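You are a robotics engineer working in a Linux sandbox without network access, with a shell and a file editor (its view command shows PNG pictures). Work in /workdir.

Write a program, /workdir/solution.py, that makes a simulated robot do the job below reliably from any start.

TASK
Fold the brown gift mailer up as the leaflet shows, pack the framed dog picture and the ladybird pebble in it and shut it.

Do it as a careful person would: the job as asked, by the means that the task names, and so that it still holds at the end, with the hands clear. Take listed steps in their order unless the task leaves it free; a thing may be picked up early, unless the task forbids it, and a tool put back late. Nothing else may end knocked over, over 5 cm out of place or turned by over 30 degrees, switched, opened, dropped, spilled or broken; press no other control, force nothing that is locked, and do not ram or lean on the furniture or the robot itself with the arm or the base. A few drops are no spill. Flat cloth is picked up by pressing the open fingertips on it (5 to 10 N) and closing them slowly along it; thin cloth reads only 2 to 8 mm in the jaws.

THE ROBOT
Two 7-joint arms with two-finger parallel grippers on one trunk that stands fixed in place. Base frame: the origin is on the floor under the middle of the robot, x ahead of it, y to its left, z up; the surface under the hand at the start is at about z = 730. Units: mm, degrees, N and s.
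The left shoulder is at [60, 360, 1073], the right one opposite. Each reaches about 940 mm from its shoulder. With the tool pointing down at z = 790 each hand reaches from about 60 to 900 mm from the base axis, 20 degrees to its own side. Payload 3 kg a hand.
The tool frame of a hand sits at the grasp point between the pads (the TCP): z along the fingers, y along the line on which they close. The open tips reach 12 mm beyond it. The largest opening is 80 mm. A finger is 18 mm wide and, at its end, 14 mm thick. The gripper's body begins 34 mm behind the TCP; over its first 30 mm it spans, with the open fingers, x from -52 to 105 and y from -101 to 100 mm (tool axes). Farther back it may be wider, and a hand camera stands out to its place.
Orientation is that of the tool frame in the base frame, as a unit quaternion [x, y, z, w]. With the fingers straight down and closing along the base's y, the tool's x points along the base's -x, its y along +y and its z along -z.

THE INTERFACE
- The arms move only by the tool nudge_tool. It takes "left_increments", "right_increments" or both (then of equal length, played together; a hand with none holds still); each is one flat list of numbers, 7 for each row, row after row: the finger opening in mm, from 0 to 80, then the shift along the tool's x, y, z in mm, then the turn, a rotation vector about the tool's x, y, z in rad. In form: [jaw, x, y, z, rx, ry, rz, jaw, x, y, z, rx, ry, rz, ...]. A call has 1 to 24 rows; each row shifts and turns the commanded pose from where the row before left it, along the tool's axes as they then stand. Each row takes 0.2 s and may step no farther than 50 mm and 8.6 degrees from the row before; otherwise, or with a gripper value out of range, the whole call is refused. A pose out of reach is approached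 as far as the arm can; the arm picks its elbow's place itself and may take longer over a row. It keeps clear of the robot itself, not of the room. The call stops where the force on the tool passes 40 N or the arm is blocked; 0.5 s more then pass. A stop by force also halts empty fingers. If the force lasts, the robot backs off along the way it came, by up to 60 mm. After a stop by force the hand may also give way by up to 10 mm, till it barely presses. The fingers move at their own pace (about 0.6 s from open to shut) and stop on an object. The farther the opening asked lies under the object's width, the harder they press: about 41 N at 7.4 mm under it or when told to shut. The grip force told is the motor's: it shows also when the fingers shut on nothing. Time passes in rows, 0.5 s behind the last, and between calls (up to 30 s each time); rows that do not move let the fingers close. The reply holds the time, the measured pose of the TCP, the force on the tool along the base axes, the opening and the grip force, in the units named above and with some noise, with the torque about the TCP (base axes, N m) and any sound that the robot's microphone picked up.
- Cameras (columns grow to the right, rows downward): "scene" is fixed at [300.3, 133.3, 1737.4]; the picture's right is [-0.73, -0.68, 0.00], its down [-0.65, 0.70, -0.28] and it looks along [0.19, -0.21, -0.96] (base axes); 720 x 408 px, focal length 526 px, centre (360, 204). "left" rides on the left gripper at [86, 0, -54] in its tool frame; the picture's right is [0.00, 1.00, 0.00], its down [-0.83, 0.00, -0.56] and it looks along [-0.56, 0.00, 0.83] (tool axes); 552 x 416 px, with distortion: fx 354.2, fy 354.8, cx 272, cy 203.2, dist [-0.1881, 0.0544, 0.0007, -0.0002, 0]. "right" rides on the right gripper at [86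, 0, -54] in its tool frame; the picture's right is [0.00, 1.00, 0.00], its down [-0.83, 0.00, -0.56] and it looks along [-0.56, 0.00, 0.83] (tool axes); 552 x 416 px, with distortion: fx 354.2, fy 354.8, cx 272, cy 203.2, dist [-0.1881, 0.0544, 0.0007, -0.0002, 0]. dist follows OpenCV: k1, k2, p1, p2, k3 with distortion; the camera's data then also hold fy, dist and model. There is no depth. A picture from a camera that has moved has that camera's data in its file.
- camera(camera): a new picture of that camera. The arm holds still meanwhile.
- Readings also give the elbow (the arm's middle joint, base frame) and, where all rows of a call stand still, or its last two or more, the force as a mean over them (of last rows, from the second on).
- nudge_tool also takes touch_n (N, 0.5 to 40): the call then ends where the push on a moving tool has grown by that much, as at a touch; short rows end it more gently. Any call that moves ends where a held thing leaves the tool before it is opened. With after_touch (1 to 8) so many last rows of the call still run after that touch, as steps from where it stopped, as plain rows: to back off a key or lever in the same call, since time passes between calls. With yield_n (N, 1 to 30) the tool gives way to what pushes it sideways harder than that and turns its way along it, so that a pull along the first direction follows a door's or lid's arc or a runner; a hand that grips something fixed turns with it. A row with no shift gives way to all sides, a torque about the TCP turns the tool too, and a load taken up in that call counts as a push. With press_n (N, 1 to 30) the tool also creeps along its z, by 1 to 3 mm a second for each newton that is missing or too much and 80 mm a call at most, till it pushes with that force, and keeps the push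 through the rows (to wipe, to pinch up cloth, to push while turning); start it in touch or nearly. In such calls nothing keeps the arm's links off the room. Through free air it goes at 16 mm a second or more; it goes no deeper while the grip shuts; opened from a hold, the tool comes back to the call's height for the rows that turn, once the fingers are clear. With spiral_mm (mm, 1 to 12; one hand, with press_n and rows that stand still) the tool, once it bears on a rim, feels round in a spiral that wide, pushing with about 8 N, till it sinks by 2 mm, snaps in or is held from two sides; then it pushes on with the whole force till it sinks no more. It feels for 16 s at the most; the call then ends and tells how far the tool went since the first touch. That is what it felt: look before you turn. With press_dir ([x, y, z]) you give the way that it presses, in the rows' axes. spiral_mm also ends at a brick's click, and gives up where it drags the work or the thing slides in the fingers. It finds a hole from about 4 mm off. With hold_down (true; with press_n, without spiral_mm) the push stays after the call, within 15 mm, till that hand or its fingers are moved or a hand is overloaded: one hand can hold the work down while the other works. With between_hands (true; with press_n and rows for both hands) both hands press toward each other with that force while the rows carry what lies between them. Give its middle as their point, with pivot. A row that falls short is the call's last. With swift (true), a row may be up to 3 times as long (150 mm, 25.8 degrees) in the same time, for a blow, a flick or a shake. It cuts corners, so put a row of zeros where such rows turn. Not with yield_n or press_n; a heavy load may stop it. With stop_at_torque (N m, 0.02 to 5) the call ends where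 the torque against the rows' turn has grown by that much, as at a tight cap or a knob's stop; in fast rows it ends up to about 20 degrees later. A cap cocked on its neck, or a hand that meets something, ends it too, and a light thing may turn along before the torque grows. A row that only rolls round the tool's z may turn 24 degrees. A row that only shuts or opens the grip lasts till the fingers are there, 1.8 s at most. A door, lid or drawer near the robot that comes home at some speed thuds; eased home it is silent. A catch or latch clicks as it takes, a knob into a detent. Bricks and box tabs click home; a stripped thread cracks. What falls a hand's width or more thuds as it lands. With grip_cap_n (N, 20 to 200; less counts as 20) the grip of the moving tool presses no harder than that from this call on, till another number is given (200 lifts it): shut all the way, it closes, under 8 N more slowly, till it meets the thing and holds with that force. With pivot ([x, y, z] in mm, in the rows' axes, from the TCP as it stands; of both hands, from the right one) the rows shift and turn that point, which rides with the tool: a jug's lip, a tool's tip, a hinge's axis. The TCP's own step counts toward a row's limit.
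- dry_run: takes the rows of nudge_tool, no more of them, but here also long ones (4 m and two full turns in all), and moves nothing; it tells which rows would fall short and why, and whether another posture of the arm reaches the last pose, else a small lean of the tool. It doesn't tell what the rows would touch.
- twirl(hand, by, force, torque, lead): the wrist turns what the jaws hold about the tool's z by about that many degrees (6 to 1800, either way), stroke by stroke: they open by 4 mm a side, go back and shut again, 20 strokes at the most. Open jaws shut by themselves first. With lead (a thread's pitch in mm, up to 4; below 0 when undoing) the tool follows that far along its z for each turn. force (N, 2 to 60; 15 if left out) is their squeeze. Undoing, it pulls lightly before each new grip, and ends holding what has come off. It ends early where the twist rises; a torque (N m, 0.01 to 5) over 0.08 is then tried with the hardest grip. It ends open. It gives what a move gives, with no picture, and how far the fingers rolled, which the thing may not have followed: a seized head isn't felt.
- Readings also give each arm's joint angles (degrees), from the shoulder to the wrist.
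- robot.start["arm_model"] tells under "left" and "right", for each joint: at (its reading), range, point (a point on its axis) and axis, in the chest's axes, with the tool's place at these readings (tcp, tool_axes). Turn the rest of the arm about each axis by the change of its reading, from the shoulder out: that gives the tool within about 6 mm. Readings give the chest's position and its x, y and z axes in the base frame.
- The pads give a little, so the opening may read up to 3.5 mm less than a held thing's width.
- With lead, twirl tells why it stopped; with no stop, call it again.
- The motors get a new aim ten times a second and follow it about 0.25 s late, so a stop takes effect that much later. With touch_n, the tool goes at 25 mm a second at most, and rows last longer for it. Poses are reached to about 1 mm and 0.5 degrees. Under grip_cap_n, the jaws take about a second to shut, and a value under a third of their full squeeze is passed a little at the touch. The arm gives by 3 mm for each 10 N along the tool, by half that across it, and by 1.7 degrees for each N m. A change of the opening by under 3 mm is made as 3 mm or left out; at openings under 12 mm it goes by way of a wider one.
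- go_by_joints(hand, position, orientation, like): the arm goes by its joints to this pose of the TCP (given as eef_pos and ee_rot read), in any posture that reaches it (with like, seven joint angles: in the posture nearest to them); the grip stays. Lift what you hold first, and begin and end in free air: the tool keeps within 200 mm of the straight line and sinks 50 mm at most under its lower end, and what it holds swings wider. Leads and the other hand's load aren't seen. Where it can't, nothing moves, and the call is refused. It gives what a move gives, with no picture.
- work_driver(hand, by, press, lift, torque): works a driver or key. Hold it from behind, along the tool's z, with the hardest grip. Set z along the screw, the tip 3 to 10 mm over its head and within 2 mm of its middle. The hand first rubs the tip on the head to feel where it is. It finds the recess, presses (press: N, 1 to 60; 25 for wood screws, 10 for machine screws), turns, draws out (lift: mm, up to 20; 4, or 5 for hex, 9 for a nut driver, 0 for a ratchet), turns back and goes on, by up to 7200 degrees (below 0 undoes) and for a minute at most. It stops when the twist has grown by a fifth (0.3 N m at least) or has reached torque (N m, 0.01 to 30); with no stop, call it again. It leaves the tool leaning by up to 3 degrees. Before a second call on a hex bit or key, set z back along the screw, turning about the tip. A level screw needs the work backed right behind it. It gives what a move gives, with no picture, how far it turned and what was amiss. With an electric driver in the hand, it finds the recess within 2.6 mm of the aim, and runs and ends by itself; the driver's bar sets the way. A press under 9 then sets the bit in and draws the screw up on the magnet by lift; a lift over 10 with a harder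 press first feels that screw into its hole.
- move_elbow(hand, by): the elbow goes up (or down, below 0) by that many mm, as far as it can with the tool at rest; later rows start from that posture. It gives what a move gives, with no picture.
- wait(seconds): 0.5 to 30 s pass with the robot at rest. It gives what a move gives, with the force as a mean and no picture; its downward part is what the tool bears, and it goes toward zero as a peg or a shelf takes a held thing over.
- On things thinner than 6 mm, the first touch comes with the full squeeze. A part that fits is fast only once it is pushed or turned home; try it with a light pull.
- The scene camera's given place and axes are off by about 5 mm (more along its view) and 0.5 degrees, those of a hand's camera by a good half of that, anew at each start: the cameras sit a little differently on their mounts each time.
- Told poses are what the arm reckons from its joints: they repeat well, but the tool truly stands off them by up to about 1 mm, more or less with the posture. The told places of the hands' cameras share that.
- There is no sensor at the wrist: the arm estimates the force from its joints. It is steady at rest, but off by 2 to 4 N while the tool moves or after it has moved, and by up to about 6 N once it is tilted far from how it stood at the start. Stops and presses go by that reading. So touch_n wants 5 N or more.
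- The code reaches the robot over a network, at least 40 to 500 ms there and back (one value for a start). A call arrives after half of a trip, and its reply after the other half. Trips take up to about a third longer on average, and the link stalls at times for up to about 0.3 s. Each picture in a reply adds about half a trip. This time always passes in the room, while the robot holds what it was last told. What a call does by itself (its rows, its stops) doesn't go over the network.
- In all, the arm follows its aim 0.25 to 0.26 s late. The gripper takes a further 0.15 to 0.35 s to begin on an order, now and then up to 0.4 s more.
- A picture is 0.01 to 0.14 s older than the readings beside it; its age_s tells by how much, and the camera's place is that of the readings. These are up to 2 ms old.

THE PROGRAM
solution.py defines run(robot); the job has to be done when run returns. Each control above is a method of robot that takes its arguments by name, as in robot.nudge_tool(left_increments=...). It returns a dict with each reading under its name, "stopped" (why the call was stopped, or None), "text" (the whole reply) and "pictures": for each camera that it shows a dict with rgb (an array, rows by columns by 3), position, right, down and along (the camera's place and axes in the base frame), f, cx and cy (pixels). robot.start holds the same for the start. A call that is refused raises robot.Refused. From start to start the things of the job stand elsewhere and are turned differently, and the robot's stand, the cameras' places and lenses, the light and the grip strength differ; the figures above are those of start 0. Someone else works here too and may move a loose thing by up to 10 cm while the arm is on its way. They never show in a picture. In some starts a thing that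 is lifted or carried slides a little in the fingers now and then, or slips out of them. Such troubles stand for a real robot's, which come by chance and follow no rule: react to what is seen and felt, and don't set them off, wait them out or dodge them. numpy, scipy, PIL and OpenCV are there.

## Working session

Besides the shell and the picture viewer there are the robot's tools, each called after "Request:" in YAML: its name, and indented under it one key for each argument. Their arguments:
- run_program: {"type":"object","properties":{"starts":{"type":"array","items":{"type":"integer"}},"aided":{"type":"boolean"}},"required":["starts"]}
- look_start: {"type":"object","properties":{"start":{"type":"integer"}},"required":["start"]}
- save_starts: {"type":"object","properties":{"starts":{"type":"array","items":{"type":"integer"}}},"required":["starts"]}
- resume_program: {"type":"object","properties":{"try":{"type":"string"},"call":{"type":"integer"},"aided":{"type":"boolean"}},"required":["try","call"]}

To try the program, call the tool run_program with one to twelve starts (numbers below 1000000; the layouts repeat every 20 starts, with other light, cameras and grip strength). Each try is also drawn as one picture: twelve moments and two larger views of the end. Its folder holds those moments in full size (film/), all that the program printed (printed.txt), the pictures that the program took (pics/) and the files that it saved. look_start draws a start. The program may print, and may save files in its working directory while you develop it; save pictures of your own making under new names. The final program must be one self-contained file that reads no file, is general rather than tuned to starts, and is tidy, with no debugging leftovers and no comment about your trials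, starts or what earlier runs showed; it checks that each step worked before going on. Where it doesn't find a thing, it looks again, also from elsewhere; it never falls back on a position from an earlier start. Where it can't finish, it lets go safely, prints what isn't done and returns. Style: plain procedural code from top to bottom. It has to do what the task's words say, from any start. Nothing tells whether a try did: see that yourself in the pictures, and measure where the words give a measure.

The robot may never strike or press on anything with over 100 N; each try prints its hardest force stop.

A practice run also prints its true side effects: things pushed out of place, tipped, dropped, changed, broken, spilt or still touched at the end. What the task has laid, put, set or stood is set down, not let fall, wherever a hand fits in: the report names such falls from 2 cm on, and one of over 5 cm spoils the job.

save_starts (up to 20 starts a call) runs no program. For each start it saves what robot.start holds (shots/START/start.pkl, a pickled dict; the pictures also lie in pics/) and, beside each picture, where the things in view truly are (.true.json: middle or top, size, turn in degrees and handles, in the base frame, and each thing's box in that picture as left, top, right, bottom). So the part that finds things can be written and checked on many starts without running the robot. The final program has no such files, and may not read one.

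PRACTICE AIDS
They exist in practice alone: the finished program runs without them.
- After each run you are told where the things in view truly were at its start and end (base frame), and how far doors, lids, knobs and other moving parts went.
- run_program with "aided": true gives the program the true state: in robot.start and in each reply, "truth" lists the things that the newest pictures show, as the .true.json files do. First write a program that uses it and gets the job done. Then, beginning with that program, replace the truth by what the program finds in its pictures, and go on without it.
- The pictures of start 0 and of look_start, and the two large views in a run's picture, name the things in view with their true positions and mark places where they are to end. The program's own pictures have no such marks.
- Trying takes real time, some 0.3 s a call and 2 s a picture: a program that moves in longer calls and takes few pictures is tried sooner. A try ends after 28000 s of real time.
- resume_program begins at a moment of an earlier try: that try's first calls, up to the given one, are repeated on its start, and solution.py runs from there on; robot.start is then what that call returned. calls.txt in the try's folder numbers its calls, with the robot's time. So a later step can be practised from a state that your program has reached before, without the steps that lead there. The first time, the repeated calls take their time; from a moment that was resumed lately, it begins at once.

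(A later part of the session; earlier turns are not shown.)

```bash
cd /workdir/dev; for n in 222 224 236 239; do echo "== $n"; grep -E 'fold_front|crease_back' ../runs/080_start$n/trace.txt | grep -E 'bear_down|lift_front|crease_back:[0-9]+  |pause' | grep -v cam | sed -E 's/ q\[[^]]*\]//g; s/\|\|.*//; s/nudge //' | cut -c1-150; done; grep -E 'raise_back' ../runs/080_start222/trace.txt | grep -v -E 'cam|place_mailer|locate' | sed -E 's/dog\[.*//; s/nudge //' | cut -c1-260
```

```text
== 222
#36 t60 fold_front:776>bear_down:209  |l tip[-38.2 18.4 8. ] F[ 1 -6 25] o70.0 g0  
#40 t66 fold_front:781>lift_front:750  |r tip[ 50.2 -124.7 16.1] F[-2 -1 0] o60.0 g0 (l F[ 1 -6 26])  
#41 t69 fold_front:781>lift_front:752  |r tip[ 49.8 -123.8 4.3] F[ 0 -6 7] o59.2 g0 (l F[ 1 -5 26])  
#42 t72 fold_front:781>lift_front:755  |r tip[ 49.9 -155.1 2. ] F[ 0 -3 -1] o59.4 g0 (l F[ 1 -5 26])  
#43 t77 fold_front:781>lift_front:763  |r tip[ 50.2 -119.3 39.5] F[ 8 -16 16] o57.7 g0 (l F[ 0 2 23])  
#45 t92 wait fold_front:786>pause:225  (r F[-1 -6 2]) (l F[ 0 1 23])  
#113 t220 crease_back:918>hold_side:866>bear_down:209  |r tip[180.3 -0.2 2.8] F[ 2 -7 21] o59.9 g0  
#117 t227 crease_back:923  |l tip[-42. 159.9 167. ] F[-1 -1 1] o0.0 g18 (r F[ 3 -6 21])  
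#118 t232 crease_back:925  |l tip[-42.5 -36. 87.1] F[1 0 0] o0.0 g18 (r F[ 2 -7 21])  
#119 t234 crease_back:925  |l tip[-41.7 4.4 43.5] F[ 0 -3 10] o0.0 g18 (r F[ 1 -4 20])  
#120 t242 wait crease_back:926>pause:225  (r F[ 1 -4 20]) (l F[ 1 -1 6])  
#121 t248 crease_back:927  |l tip[-42.8 111.7 173.7] F[ 0 -1 1] o0.0 g18 (r F[ 0 -5 20])  
#122 t250 crease_back:927  |l tip[-203.5 126.4 254.2] F[-2 0 0] o80.0 g0 (r F[ 0 -5 20])  
#123 t252 crease_back:928  |r tip[180.5 -0. 89.8] F[ 0 -1 -3] o60.0 g0  
== 224
#35 t65 fold_front:776>bear_down:209  |l tip[-37.8 17.8 7.8] F[ -2 -10 22] o69.8 g0  
#39 t72 fold_front:781>lift_front:750  |r tip[ 49.6 -123.3 16.5] F[ 1 -1 -1] o60.1 g0 (l F[ -2 -10 22])  
#40 t74 fold_front:781>lift_front:752  |r tip[ 50. -125.5 4.6] F[ 4 -1 10] o59.7 g0 (l F[-1 -9 22])  
#41 t78 fold_front:781>lift_front:755  |r tip[ 50.3 -155.4 2.3] F[ 0 -1 0] o59.7 g0 (l F[-1 -9 22])  
#42 t82 fold_front:781>lift_front:763  |r tip[ 49.9 -111.4 34.7] F[ 1 -5 2] o59.3 g0 (l F[ 0 2 18])  
#44 t97 wait fold_front:786>pause:225  (l F[ 0 1 18])  
#112 t238 crease_back:918>hold_side:866>bear_down:209  |r tip[179.7 -0.7 3.5] F[ 4 -6 20] o59.7 g0  
#116 t245 crease_back:923  |l tip[-42.3 172.3 158.7] F[ 0 -2 0] o0.0 g31 (r F[ 4 -5 19])  
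#117 t250 crease_back:925  |l tip[-42.7 -35.4 87.3] F[0 0 1] o0.0 g31 (r F[ 4 -5 19])  
#118 t252 crease_back:925  |l tip[-41.2 2.8 43. ] F[ 0 -8 15] o0.0 g31 (r F[ 1 -2 18])  
#119 t261 wait crease_back:926>pause:225  (r F[ 0 -1 17]) (l F[ 1 -5 8])  
#120 t266 crease_back:927  |l tip[-42.2 121.6 170.8] F[0 0 1] o0.0 g31 (r F[ 1 -2 18])  
#121 t269 crease_back:927  |l tip[-201.5 136.7 249.6] F[ 0 -1 0] o80.0 g0 (r F[ 1 -2 18])  
#122 t271 crease_back:928  |r tip[180.3 -0.9 90.4] F[ 1 2 -2] o60.1 g0  
== 236
#51 t104 fold_front:776>bear_down:209  |l tip[-40.5 18.6 8.3] F[-2 -7 23] o69.1 g0  
#55 t110 fold_front:781>lift_front:750  |r tip[ 49.8 -123.5 15.7] F[1 1 0] o59.9 g0 (l F[-1 -6 24])  
#56 t113 fold_front:781>lift_front:752  |r tip[ 48.9 -124.1 3.8] F[ 6 -1 8] o59.7 g0 (l F[-1 -6 23])  
#57 t117 fold_front:781>lift_front:755  |r tip[ 49.9 -154.7 1.8] F[ 3 -1 0] o59.9 g0 (l F[-1 -6 23])  
#58 t122 fold_front:781>lift_front:763  |r tip[ 50. -115.8 39.8] F[ 10 -18 20] o57.5 g0 (l F[-1 4 17])  
#60 t137 wait fold_front:786>pause:225  (l F[-1 4 17])  
#127 t287 crease_back:918>hold_side:866>bear_down:209  |r tip[180. 0.1 2.7] F[ 5 -6 19] o59.9 g0  
#131 t295 crease_back:923  |l tip[-41.5 164. 164.7] F[ 2 2 -1] o0.0 g17 (r F[ 5 -6 20])  
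#132 t301 crease_back:925  |l tip[-41.7 -35.9 88.3] F[1 3 0] o0.0 g17 (r F[ 4 -6 20])  
#133 t302 crease_back:925  |l tip[-40.8 4.7 43.7] F[ 0 0 12] o0.0 g17 (r F[ 4 -5 19])  
#134 t311 wait crease_back:926>pause:225  (r F[ 4 -5 19]) (l F[1 0 6])  
#135 t317 crease_back:927  |l tip[-42.3 116.3 172.7] F[ 1 2 -1] o0.0 g16 (r F[ 1 -4 20])  
#136 t319 crease_back:927  |l tip[-202.7 130. 252.1] F[2 1 0] o79.9 g0 (r F[ 1 -2 19])  
#137 t321 crease_back:928  |r tip[180.4 -0.8 89.4] F[ 1 -1 0] o59.9 g0  
== 239
#36 t55 fold_front:776>bear_down:209  |l tip[-42. 17.4 7.9] F[-4 -4 23] o69.9 g0  
#40 t60 fold_front:781>lift_front:750  |r tip[ 49.9 -124.5 15.9] F[1 1 0] o60.0 g0 (l F[-3 -4 24])  
#41 t62 fold_front:781>lift_front:752  |r tip[ 50.2 -124.5 4.1] F[ 2 -1 5] o59.7 g0 (l F[-3 -4 23])  
#42 t66 fold_front:781>lift_front:755  |r tip[ 49.5 -154.8 1.9] F[ 0 -2 0] o60.0 g0 (l F[-3 -4 23])  
#43 t70 fold_front:781>lift_front:763  |r tip[ 49.1 -112.8 35.6] F[ 1 -4 2] o59.3 g0 (l F[-2 2 21])  
#45 t85 wait fold_front:786>pause:225  (l F[-1 2 20])  
#113 t210 crease_back:918>hold_side:866>bear_down:209  |r tip[179.5 -1. 3. ] F[ 2 -6 21] o60.0 g0  
#117 t216 crease_back:923  |l tip[-41.3 168.6 162.3] F[0 1 0] o0.0 g23 (r F[ 2 -6 21])  
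#118 t222 crease_back:925  |l tip[-42.7 -35.9 88. ] F[0 0 3] o0.0 g23 (r F[ 2 -5 21])  
#119 t223 crease_back:925  |l tip[-41.2 4.3 42.8] F[ 0 -2 12] o0.0 g22 (r F[ 1 -4 19])  
#120 t232 wait crease_back:926>pause:225  (r F[ 1 -3 20]) (l F[0 0 8])  
#121 t237 crease_back:927  |l tip[-42.5 118.1 172. ] F[-1 0 -1] o0.0 g23 (r F[ 0 -3 19])  
#122 t240 crease_back:927  |l tip[-202. 134.1 250.4] F[-1 1 1] o80.2 g0 (r F[ 0 -3 20])  
#123 t241 crease_back:928  |r tip[180. -0.6 89.1] F[-2 1 -1] o60.0 g0  
#68 t128 raise_back:882>grab_wall:811  |r tip[ 39.5 -59.7 72.6] F[-1 -1 0] o59.6 g0 q[ 20 13 22 153 -47 13 -12]  || T[387.   0. 732.] y-80.0 t0 front=82 
#69 t129 raise_back:882>grab_wall:812>confirm:602>retire:554  |l tip[-212.2 90.5 320.2] F[-1 0 0] o80.0 g0 q[ 15 -26 2 147 10 57 -79]  || T[387.   0. 732.] y-80.0 t0 front=82 
#71 t132 raise_back:882>grab_wall:814  |r tip[ 40.3 -54.2 23.7] F[ 0 -2 -2] o2.8 g23 q[ 28 23 10 147 -66 8 3]  || T[388.   0. 732.] y-80.0 t0 front=82 
#72 t133 raise_back:882>grab_wall:815  |r tip[ 40.2 -54.2 23.8] F[ 0 -2 -2] o2.8 g23 q[ 28 23 10 147 -66 8 3]  || T[388.   0. 732.] y-80.0 t0 front=82 
#73 t135 go_by raise_back:883>ready:216  |l tip[-132.3 236.2 197.3] F[ 0 -3 3] o80.0 g0 q[ -1 39 -4 110 83 104 -42]  || T[388.   0. 732.] y-80.0 t0 front=82 
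#74 t136 raise_back:884  |l tip[-113.5 229.9 149.2] F[-1 -2 2] o80.0 g0 q[ 0 45 -3 108 84 102 -45]  || T[388.   0. 732.] y-80.0 t0 front=82 
#75 t140 raise_back:886  |r tip[ 40.7 -66.1 268.5] F[-3 -2 -4] o2.8 g23 q[ 37 -28 16 162 -20 28 -31]  || T[381.  -2. 966.] y-80.0 t14 front=51 
#76 t142 wait raise_back:887>pause:225   || T[381.  -2. 965.] y-80.0 t14 front=51 
#77 t145 raise_back:888  |l tip[-47.6 206.4 157.1] F[ 0 -1 2] o2.8 g23 q[ 4 43 1 110 89 97 -45]  || T[380.  -2. 962.] y-80.0 t19 front=47 
#78 t146 raise_back:889  |l tip[-47.6 206.4 157.1] F[ 1 -1 2] o2.8 g23 q[ 4 43 1 110 89 97 -45]  || T[380.  -2. 962.] y-80.0 t19 front=47 
#79 t150 raise_back:891  |r tip[ 40.2 -56.2 24.2] F[ 0 -2 0] o59.4 g0 q[ 17 24 21 145 -87 14 21] |l tip[-47.5 206.8 106.1] F[ 0 -2 2] o2.8 g23 q[ 9 43 -2 111 86 85 -84]  || T[384.  -1. 750.] y-80.0 t21 front=81 
#80 t155 raise_back:898  |r tip[45.3 -8.7 30. ] F[-2 -1 -1] o70.4 g0 q[ 29 24 7 143 -60 8 85]  || T[384.  -1. 750.] y-80.0 t21 front=81 
#81 t158 raise_back:899  |r tip[45.2 2.8 6.2] F[-2 -1 5] o70.4 g0 q[ 32 29 3 139 -64 6 88] |l tip[-48.4 194.7 105.3] F[-2 1 2] o2.8 g23 q[ 10 39 -2 116 88 79 -98]  || T[388.   0. 733.] y-80.0 t1 back=27 front=81 lid=11 tuck=-4 
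#82 t159 raise_back:900>bear_down:209  |r tip[45.1 2.9 4.4] F[ 0 -2 14] o70.4 g0 q[ 32 29 3 139 -64 6 89]  || T[388.   0. 731.] y-80.0 t0 back=29 front=81 lid=11 tuck=-4 
#83 t163 raise_back:901  |l tip[-47.7 186.4 115.5] F[ 2 -3 0] o2.8 g23 q[ 12 36 -3 119 89 78 -102] (r F[ 0 -1 14])  || T[388.   0. 731.] y-80.0 t0 back=39 front=81 
#84 t164 raise_back:904  |r tip[ 46.5 -7. 109.1] F[-3 0 -1] o70.4 g0 q[ 16 9 24 150 -34 15 62]  || T[386.  -1. 733.] y-80.0 t2 back=36 front=81 
#85 t168 go_by raise_back:905>hold_side:864>ready:216  |r tip[179.8 0.7 109.8] F[-2 0 -1] o70.4 g0 q[ 8 3 18 156 -3 22 -70]  || T[385.  -1. 734.] y-80.0 t2 back=35 front=81 
#86 t171 raise_back:905>hold_side:865  |r tip[179. -0.3 3.3] F[-1 -1 8] o60.5 g1 q[ 20 24 4 152 -15 4 -62]  || T[385.   0. 735.] y-80.0 t0 back=38 front=81 
#87 t172 raise_back:905>hold_side:866>bear_down:209  |r tip[179. -0.3 3.1] F[ 0 -4 19] o60.5 g0 q[ 20 24 4 152 -15 4 -62]  || T[385.   0. 735.] y-80.0 t0 back=38 front=81 
#88 t177 raise_back:906  |l tip[-47.6 -99.8 111.9] F[ 0 -2 2] o29.8 g0 q[ 30 8 12 168 147 66 -195] (r F[ 0 -4 19])  || T[384.   0. 732.] y-80.0 t0 front=81 lid=10 
#89 t182 wait raise_back:907>pause:225  (r F[ 0 -4 19])  || T[384.   0. 732.] y-80.0 t0 front=81 lid=10 
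#90 t187 raise_back:908  |l tip[-48.4 97.5 173.2] F[0 0 0] o79.4 g0 q[ 17 12 1 143 102 63 -138] (r F[ 0 -4 19])  || T[384.   0. 732.] y-80.0 t0 back=76 front=81 
#91 t189 raise_back:909  |l tip[-170.3 109.3 216.5] F[ 1 -2 1] o79.4 g0 q[ 7 1 -8 150 84 72 -133] (r F[ 0 -4 19])  || T[384.   0. 732.] y-80.0 t0 back=76 front=81 
#92 t190 raise_back:910  |r tip[180.2 -1.3 89.5] F[ 0 1 -1] o60.4 g0 q[ 10 6 16 156 -4 18 -70]  || T[384.   0. 731.] y-80.0 t0 back=76 front=81 
```

```bash
cd /workdir/dev; cat mk.sh; ./mk.sh final; wc /workdir/solution.py; python3 -m py_compile /workdir/solution.py && echo ok; ls old
```

```text
#!/bin/bash
# mk.sh [extra files]: build the development solution;  mk.sh final: the final one
cd /workdir/dev; F="a_lib.py b_see.py c_look.py d_fold.py e_side.py f_pack.py g_run.py"
if [ "$1" = final ]; then cat $F > ../solution.py; else cat $F z_dev.py "$@" > ../solution.py; fi
 1379  8432 59549 /workdir/solution.py
ok
aid.py
base.py
closed_046.py
e1.py
e2.py
e3.py
e4.py
e5.py
v1
v2
v3
v4
v5
v6
v7
v8
v9
```

```bash
cd /workdir; sed -n 1,420p solution.py
```

```text
import re

import cv2
import numpy as np
from scipy.optimize import least_squares, minimize
from scipy.spatial.transform import Rotation

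TABLE = 730.0
HAND = {1: 'right', -1: 'left'}
U, V, W = np.eye(3)
S = {}

# Joint angles from which each kind of step stays clear of the joints' ends and of the other arm.
POSTURE = {
    'side': (20, 0, 10, 155, 0, 25, 30),
    'wall': (0, 0, 38, 155, -12, 20, -40),
    'level': (25, 15, -32, 140, 82, 83, 25),
    'behind': (0, 20, 10, 130, 0, 80, -150),
    'look': (20, -14, -8, 135, -2, 50, -74),
    'top': (25, 10, 5, 150, 0, 20, -55),
    'tuck': (0, 45, 12, 100, 60, 80, -80),
}

# Width between the jaws, grip's offset from the middle, place across the box and the fingertips' height there.
THINGS = {
    'picture': dict(width=56, offset=12, u=19.5, w=18.5),
    'pebble': dict(width=40, offset=0, u=-27.5, w=21),
}


class Trouble(Exception):
    """A step did not go as it should."""


def require(condition, complaint):
    if not condition:
        raise Trouble(complaint)


# ---------------------------------------------------------------- geometry

def unit(v):
    v = np.asarray(v, float)
    return v / np.linalg.norm(v)


def turn(axis, deg):
    return cv2.Rodrigues(unit(axis) * np.radians(deg))[0]


def wrap(deg, period=360):
    return (deg + period / 2) % period - period / 2


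def mix(a, b, deg):
    """The direction that lies deg degrees from a toward b."""
    return np.cos(np.radians(deg)) * a + np.sin(np.radians(deg)) * b


def axes(z, x):
    """Tool axes with the fingers along z and the camera toward x."""
    z = unit(z)
    x = unit(x - z * np.dot(x, z))
    return np.column_stack([x, np.cross(z, x), z])


def down(toward=U, deg=0):
    """Finger direction of a hand whose wrist leans deg degrees toward a side."""
    return -mix(W, toward, deg)


def set_box(x, y, yaw):
    S['box'] = np.array([x, y, yaw], float)


def box_frame(box=None):
    x, y, yaw = S['box'] if box is None else box
    return np.array([x, y, TABLE]), turn(W, yaw)


def to_box(p):
    origin, frame = box_frame()
    return frame.T @ (p - origin)


def tip(point, z, x, jaw, pace=45, spot=(0, 0), box=None):
    """Waypoint (place, axes, opening, mm a row) that puts a spot of the fingertips' end plane at a point of the box frame."""
    origin, frame = box_frame(box)
    R = frame @ axes(z, x)
    return origin + frame @ np.asarray(point, float) - R @ [spot[0], spot[1], 12], R, jaw, pace


def against(point, normal, z, x, jaw, pace, finger):
    """Waypoint at which the finger on the side `finger` touches a face with this outward normal."""
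    R = axes(z, x)
    lean_x, lean_y = np.clip(-4 * (normal @ R[:, :2]), -1, 1)
    middle = np.sign(finger @ R[:, 1]) * (jaw / 2 + 7)
    return tip(point, z, x, jaw, pace, (8 * lean_x, middle + 7 * lean_y))


def above(waypoint, by, pace=45):
    """A waypoint shifted along the box's axes."""
    return waypoint[0] + box_frame()[1] @ np.asarray(by, float), waypoint[1], waypoint[2], pace


def sweep(hinge, flat, up, radius, angles, z, x, jaw, finger, pace=23):
    """Waypoints that push a flap round its hinge, from the direction flat toward up."""
    normals = [mix(flat, up, a - 90) for a in angles]
    return [against(hinge + radius * mix(flat, up, a) + 1.5 * n, n, z, x, jaw, pace, finger) for a, n in zip(angles, normals)]


# ---------------------------------------------------------------- moving

def take(reply):
    S['reply'] = reply
    return reply


def pose(s):
    reply = S['reply']
    return np.array(reply[HAND[s] + '_eef_pos'], float), Rotation.from_quat(reply[HAND[s] + '_ee_rot']).as_matrix()


def tip_place(s):
    p, R = pose(s)
    return to_box(p + 12 * R[:, 2])


def lag(s):
    """How far a hand stands off its aim, along the box's axes."""
    return box_frame()[1].T @ (pose(s)[0] - S['aim'][s][0])


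def load(s):
    """The force on a hand, along the box's axes."""
    return box_frame()[1].T @ S['reply'][HAND[s] + '_ft_force']


def opening(s):
    return S['reply'][HAND[s] + '_opening']


def rest(s):
    """Take the measured pose of a hand as its aim."""
    S['aim'][s] = pose(s) + (S['aim'][s][2],)


def shifted(s, by=(0, 0, 0), pace=45, jaw=None):
    """Waypoint at the hand's present aim, shifted along the box's axes."""
    p, R, now = S['aim'][s]
    return p + box_frame()[1] @ np.asarray(by, float), R, now if jaw is None else jaw, pace


def cut(s, way):
    """Cut a list of waypoints into one pose for each row."""
    p, R, _ = S['aim'][s]
    poses = []
    for p1, R1, jaw, pace in way:
        spin = Rotation.from_matrix(R.T @ R1).as_rotvec()
        n = max(np.linalg.norm(p1 - p) / pace, np.degrees(np.linalg.norm(spin)) / np.clip(pace, 3, 8.3))
        n = max(1, int(np.ceil(n - 1e-6)))
        poses += [(p + (p1 - p) * i / n, R @ Rotation.from_rotvec(spin * i / n).as_matrix(), jaw) for i in range(1, n + 1)]
        p, R = p1, R1
    return poses


def rows(s, poses):
    p, R, _ = S['aim'][s]
    flat = []
    for p1, R1, jaw in poses:
        flat += [jaw, *(R.T @ (p1 - p)), *Rotation.from_matrix(R.T @ R1).as_rotvec()]
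        p, R = p1, R1
    return [float(value) for value in flat]


def go(ways, carrying=False, **options):
    """Play the waypoints of one hand or both; a stop or a missed end is trouble."""
    plan = {s: cut(s, way) for s, way in ways.items()}
    n = max(len(poses) for poses in plan.values())
    plan = {s: (poses + poses[-1:] * n)[:n] for s, poses in plan.items()}
    for first in range(0, n, 24):
        part = {s: poses[first:first + 24] for s, poses in plan.items()}
        reply = take(S['robot'].nudge_tool(**{HAND[s] + '_increments': rows(s, part[s]) for s in part}, **options))
        S['heard'] += reply['text']
        S['aim'].update({s: part[s][-1] for s in part})
        stop = reply['stopped']
        if stop or ('press_n' not in options and any(np.linalg.norm(lag(s)) > 16 for s in part)):
            aims = dict(S['aim'])
            for s in HAND:
                rest(s)
            if carrying or 'left the tool' not in str(stop):
                raise Trouble(stop or 'a hand fell short')
            row = re.search(r'row (\d+)', stop)
            done = min(first + (int(row.group(1)) if row else 24), n) - 1
            return go({s: [p + (45,) for p in (plan[s][done:] if s in plan else [aims[s]])] for s in HAND}, **options)


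def feel(s, way, force=9, carrying=True):
    """Move a hand until it, or what it holds, meets something with this force."""
    try:
        go({s: way}, carrying, touch_n=force)
    except Trouble as trouble:
        if 'as much as was asked' not in str(trouble):
            raise


def bear_down(s, force, **options):
    """Let a hand that is in touch press down with about this force; the arm gives 0.3 mm a newton."""
    go({s: [shifted(s, 0.3 * (load(s)[2] - force) * W, 2)]}, **options)


def ready(s, waypoint, posture):
    """Go by the joints to a waypoint in free air, so that the arm starts a step from a known posture."""
    p, R = waypoint[:2]
    try:
        take(S['robot'].go_by_joints(hand=HAND[s], position=p.tolist(), orientation=Rotation.from_matrix(R).as_quat().tolist(),
                                     like=list(POSTURE[posture])))
    except S['robot'].Refused:
        return go({s: [waypoint]})
    rest(s)
    require(not S['reply']['stopped'], S['reply']['stopped'])


def pause(seconds):
    take(S['robot'].wait(seconds=seconds))


def begin(robot):
    S.update(robot=robot, reply=robot.start, heard='', folds=dict.fromkeys(PANELS, 0.0), locked=set(), things={}, lifted={},
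             mount={name: np.zeros(6) for name in HAND.values()})
    set_box(470, 0, -90)
    S['aim'] = {s: pose(s) + (float(np.clip(opening(s), 0, 80)),) for s in HAND}




# ---------------------------------------------------------------- the mailer's shape
# Box frame: origin under the middle of the base, u to the right, v toward the lid, w up.

def both_sides(half):
    return half + [(-u, v) for u, v in half[::-1]]


def blank():
    """Each panel's parent, a point of its crease, the crease's axis and its outline in the flat blank."""
    panels = {
        'base': (None, (0, 0), U, both_sides([(83, -51.5), (83, 51.5)])),
        'front': ('base', (0, -51.5), -U, both_sides([(81, -110.5), (81, -51.5)])),
        'back': ('base', (0, 51.5), U, both_sides([(81, 51.5), (81, 110.5)])),
        'lid': ('back', (0, 110.5), U, both_sides([(72, 110.5), (72, 210)])),
        'tuck': ('lid', (0, 210), U, both_sides([(67, 210), (67, 243), (62, 256), (49, 261)])),
    }
    for s, side in HAND.items():
        for name, parent, crease, outline in (
                ('front ear', 'front', 80, [(80, -54), (128, -54), (128, -92), (103, -107), (80, -108)]),
                ('back ear', 'back', 80, [(80, 54), (128, 54), (128, 92), (103, 107), (80, 108)]),
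                ('outer', 'base', 83, [(83, -52.5), (142, -52.5), (142, 52.5), (83, 52.5)]),
                ('top', side + ' outer', 142, [(142, -50), (148.6, -50), (148.6, 50), (142, 50)]),
                ('inner', side + ' top', 148.6, [(148.6, -49), (206.5, -46), (206.5, 46), (148.6, 49)]),
                ('wing', 'lid', 72, [(72, 112), (100, 125), (115, 140), (122, 155), (122, 186), (72, 203)])):
            panels[side + ' ' + name] = (parent, (s * crease, 0), -s * V, [(s * u, v) for u, v in outline])
    return panels


PANELS = blank()


def panel_frames(box, folds):
    """For each panel the shift and turn that take it from the flat blank to its place in the room."""
    frames = {None: box_frame(box)}
    for name, (parent, crease, axis, _) in PANELS.items():
        origin, frame = frames[parent]
        R, crease = turn(axis, folds[name]), np.array([*crease, 1.5])
        frames[name] = origin + frame @ (crease - R @ crease), frame @ R
    return frames


def faces(name):
    return [np.array([(u, v, w) for u, v in PANELS[name][3]]) for w in (0.0, 3.0)]


def slabs(box, folds):
    """The corners of each panel in the room."""
    frames = panel_frames(box, folds)
    return [frames[name][0] + np.vstack(faces(name)) @ frames[name][1].T for name in PANELS]


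# ---------------------------------------------------------------- pictures

def view_of(name, picture):
    """A picture without distortion, as tints relative to the table's."""
    K = np.array([[picture['f'], 0, picture['cx']], [0, picture['fy'], picture['cy']], [0, 0, 1]])
    lens = np.array([[picture['f'], 0, 330], [0, picture['f'], 240], [0, 0, 1]])
    grid = cv2.initUndistortRectifyMap(K, np.array(picture['dist'], float), None, lens, (660, 480), cv2.CV_32FC1)
    rgb = cv2.GaussianBlur(np.asarray(picture['rgb'], np.float32), (0, 0), 0.7)
    r, g, b = cv2.split(np.log(cv2.remap(rgb, *grid, cv2.INTER_LINEAR, borderValue=(np.nan,) * 3) + 4))
    light = (r + g + b) / 3
    table = light > np.nanpercentile(light, 60)
    table &= r - b < np.percentile((r - b)[table], 60)
    red, yellow, light = (channel - np.median(channel[table]) for channel in (r - g, g - b, light))
    card = np.clip((red + yellow - 0.24) / 0.1, -1, 1)
    card[(red > 0.6) | (yellow > 0.7) | (red < 0.02) | (light < -2)] = -1
    return dict(name=name, lens=lens, red=red, yellow=yellow, light=light, card=np.nan_to_num(card),
                position=np.array(picture['position'], float),
                axes=np.column_stack([picture[key] for key in ('right', 'down', 'along')]))


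def photo(s):
    return view_of(HAND[s], S['robot'].camera(camera=HAND[s])['pictures'][HAND[s]])


def camera(view, mount=None):
    """Place and axes of a view's camera, corrected for how it sits on its mount."""
    mount = S['mount'][view['name']] if mount is None else mount
    return view['position'] + view['axes'] @ mount[:3], view['axes'] @ cv2.Rodrigues(np.radians(mount[3:]))[0]


def project(view, points, mount=None):
    position, frame = camera(view, mount)
    rays = (points - position) @ frame @ view['lens'].T
    return rays[..., :2] / np.maximum(rays[..., 2:], 20)


def at_height(position, rays, w):
    """Where rays from a position meet the level plane that lies w over the table."""
    return position + rays * (TABLE + w - position[2]) / np.minimum(rays[..., 2:], -1e-3)


def unproject(view, pixels, w):
    position, frame = camera(view)
    return at_height(position, np.c_[pixels, np.ones(len(pixels))] @ np.linalg.inv(view['lens']).T @ frame.T, w)


def sample(image, pixels, outside=np.nan):
    pixels = pixels.astype(np.float32)
    return cv2.remap(image, pixels[..., 0], pixels[..., 1], cv2.INTER_LINEAR, borderValue=outside)


def hull(points):
    return cv2.convexHull(np.asarray(points, np.float32))[:, 0]


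def fill(outlines, shape):
    mask = np.zeros(shape, np.uint8)
    for outline in outlines:
        cv2.fillConvexPoly(mask, np.round(hull(outline) * 16).astype(np.int32), 1, shift=4)
    return mask


def table_grid(cell):
    y, x = np.mgrid[-600:600:cell, 100:950:cell].astype(float)
    return np.dstack([x, y, np.full_like(x, TABLE)])


# ---------------------------------------------------------------- finding the mailer

def search_mailer(views):
    """Set the mailer's rough place from its best match anywhere on the table."""
    cell, half = 4, 90
    grid = table_grid(cell)
    maps = [sample(view['card'], project(view, grid), 0) for view in views]
    best = -np.inf
    x, y, _ = S['box']
    for yaw in range(-180, 180, 4):
        corners = slabs((x, y, yaw), S['folds'])
        match = 0
        for view, seen in zip(views, maps):
            eye = camera(view)[0]
            shadows = [(at_height(eye, points - eye, 0)[:, :2] - (x, y)) / cell + half for points in corners]
            match = match + cv2.filter2D(seen, -1, fill(shadows, (2 * half + 1,) * 2), borderType=cv2.BORDER_CONSTANT)
        if match.max() > best:
            best = match.max()
            set_box(*grid.reshape(-1, 3)[match.argmax(), :2], yaw)


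def scan_fold(views, name, angles):
    """The angle of a crease that best explains the card that is seen; where the views don't tell, its present one."""
    def match(angle):
        corners = slabs(S['box'], {**S['folds'], name: angle})
        seen = sum((fill([project(view, points) for points in corners], view['card'].shape) * view['card']).sum() for view in views)
        return seen - 1.5 * abs(angle - S['folds'][name])

    return float(max([S['folds'][name], *angles], key=match))


def silhouette(view):
    """Points along the mailer's outline in a view: their panels, places in the blank, pixels and outward normals."""
    frames = panel_frames(S['box'], S['folds'])
    outlines = [hull(project(view, points)) for points in slabs(S['box'], S['folds'])]
    found = []
    for index, name in enumerate(PANELS):
        origin, frame = frames[name]
        for face in faces(name):
            for a, b in zip(face, np.roll(face, -1, axis=0)):
                steps = int(np.linalg.norm(b - a) / 6)
                places = np.linspace(a, b, steps + 1)[1:-1] if steps else np.empty((0, 3))
                first, last = project(view, origin + np.array([a, b]) @ frame.T)
                normal = unit([last[1] - first[1], first[0] - last[0]])
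                normal *= np.sign(normal @ (first - outlines[index].mean(axis=0)))
                found += [(index, *place, *pixel, *normal) for place, pixel in zip(places, project(view, origin + places @ frame.T))]
    found = np.array(found)
    for outline in outlines:
        sides = np.roll(outline, -1, axis=0) - outline
        for step in (0.1, 5):
            offset = (found[:, 4:6] + step * found[:, 6:])[:, None] - outline
            found = found[(sides[:, 0] * offset[..., 1] < sides[:, 1] * offset[..., 0]).any(axis=1)]
    return found[:, 0].astype(int), found[:, 1:4], found[:, 4:6], found[:, 6:]


def find_edges(view, reach):
    """The card's edges near the outline, as (view, panels, places, pixels, normals), and the share of it that they lie on."""
    panels, places, pixels, normals = silhouette(view)
    offsets = np.arange(-reach - 3, reach + 3.1, 0.5)
    lines = pixels[:, None] + offsets[:, None] * normals[:, None]
    along = normals[:, None, ::-1] * (1, -1)
    warmth = np.mean([sample(view['red'] + view['yellow'], lines + k * along) for k in (-1.5, 0, 1.5)], axis=0)
    windows = np.lib.stride_tricks.sliding_window_view(warmth, 13, axis=1)
    inside, outside = windows[..., :4].mean(axis=2), windows[..., -4:].mean(axis=2)
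    drop = np.nan_to_num(windows[..., 3:6].mean(axis=2) - windows[..., 7:10].mean(axis=2))
    drop *= (inside > 0.24) & (inside < 0.95) & (inside - outside > 0.17) & (outside > -0.25)
```

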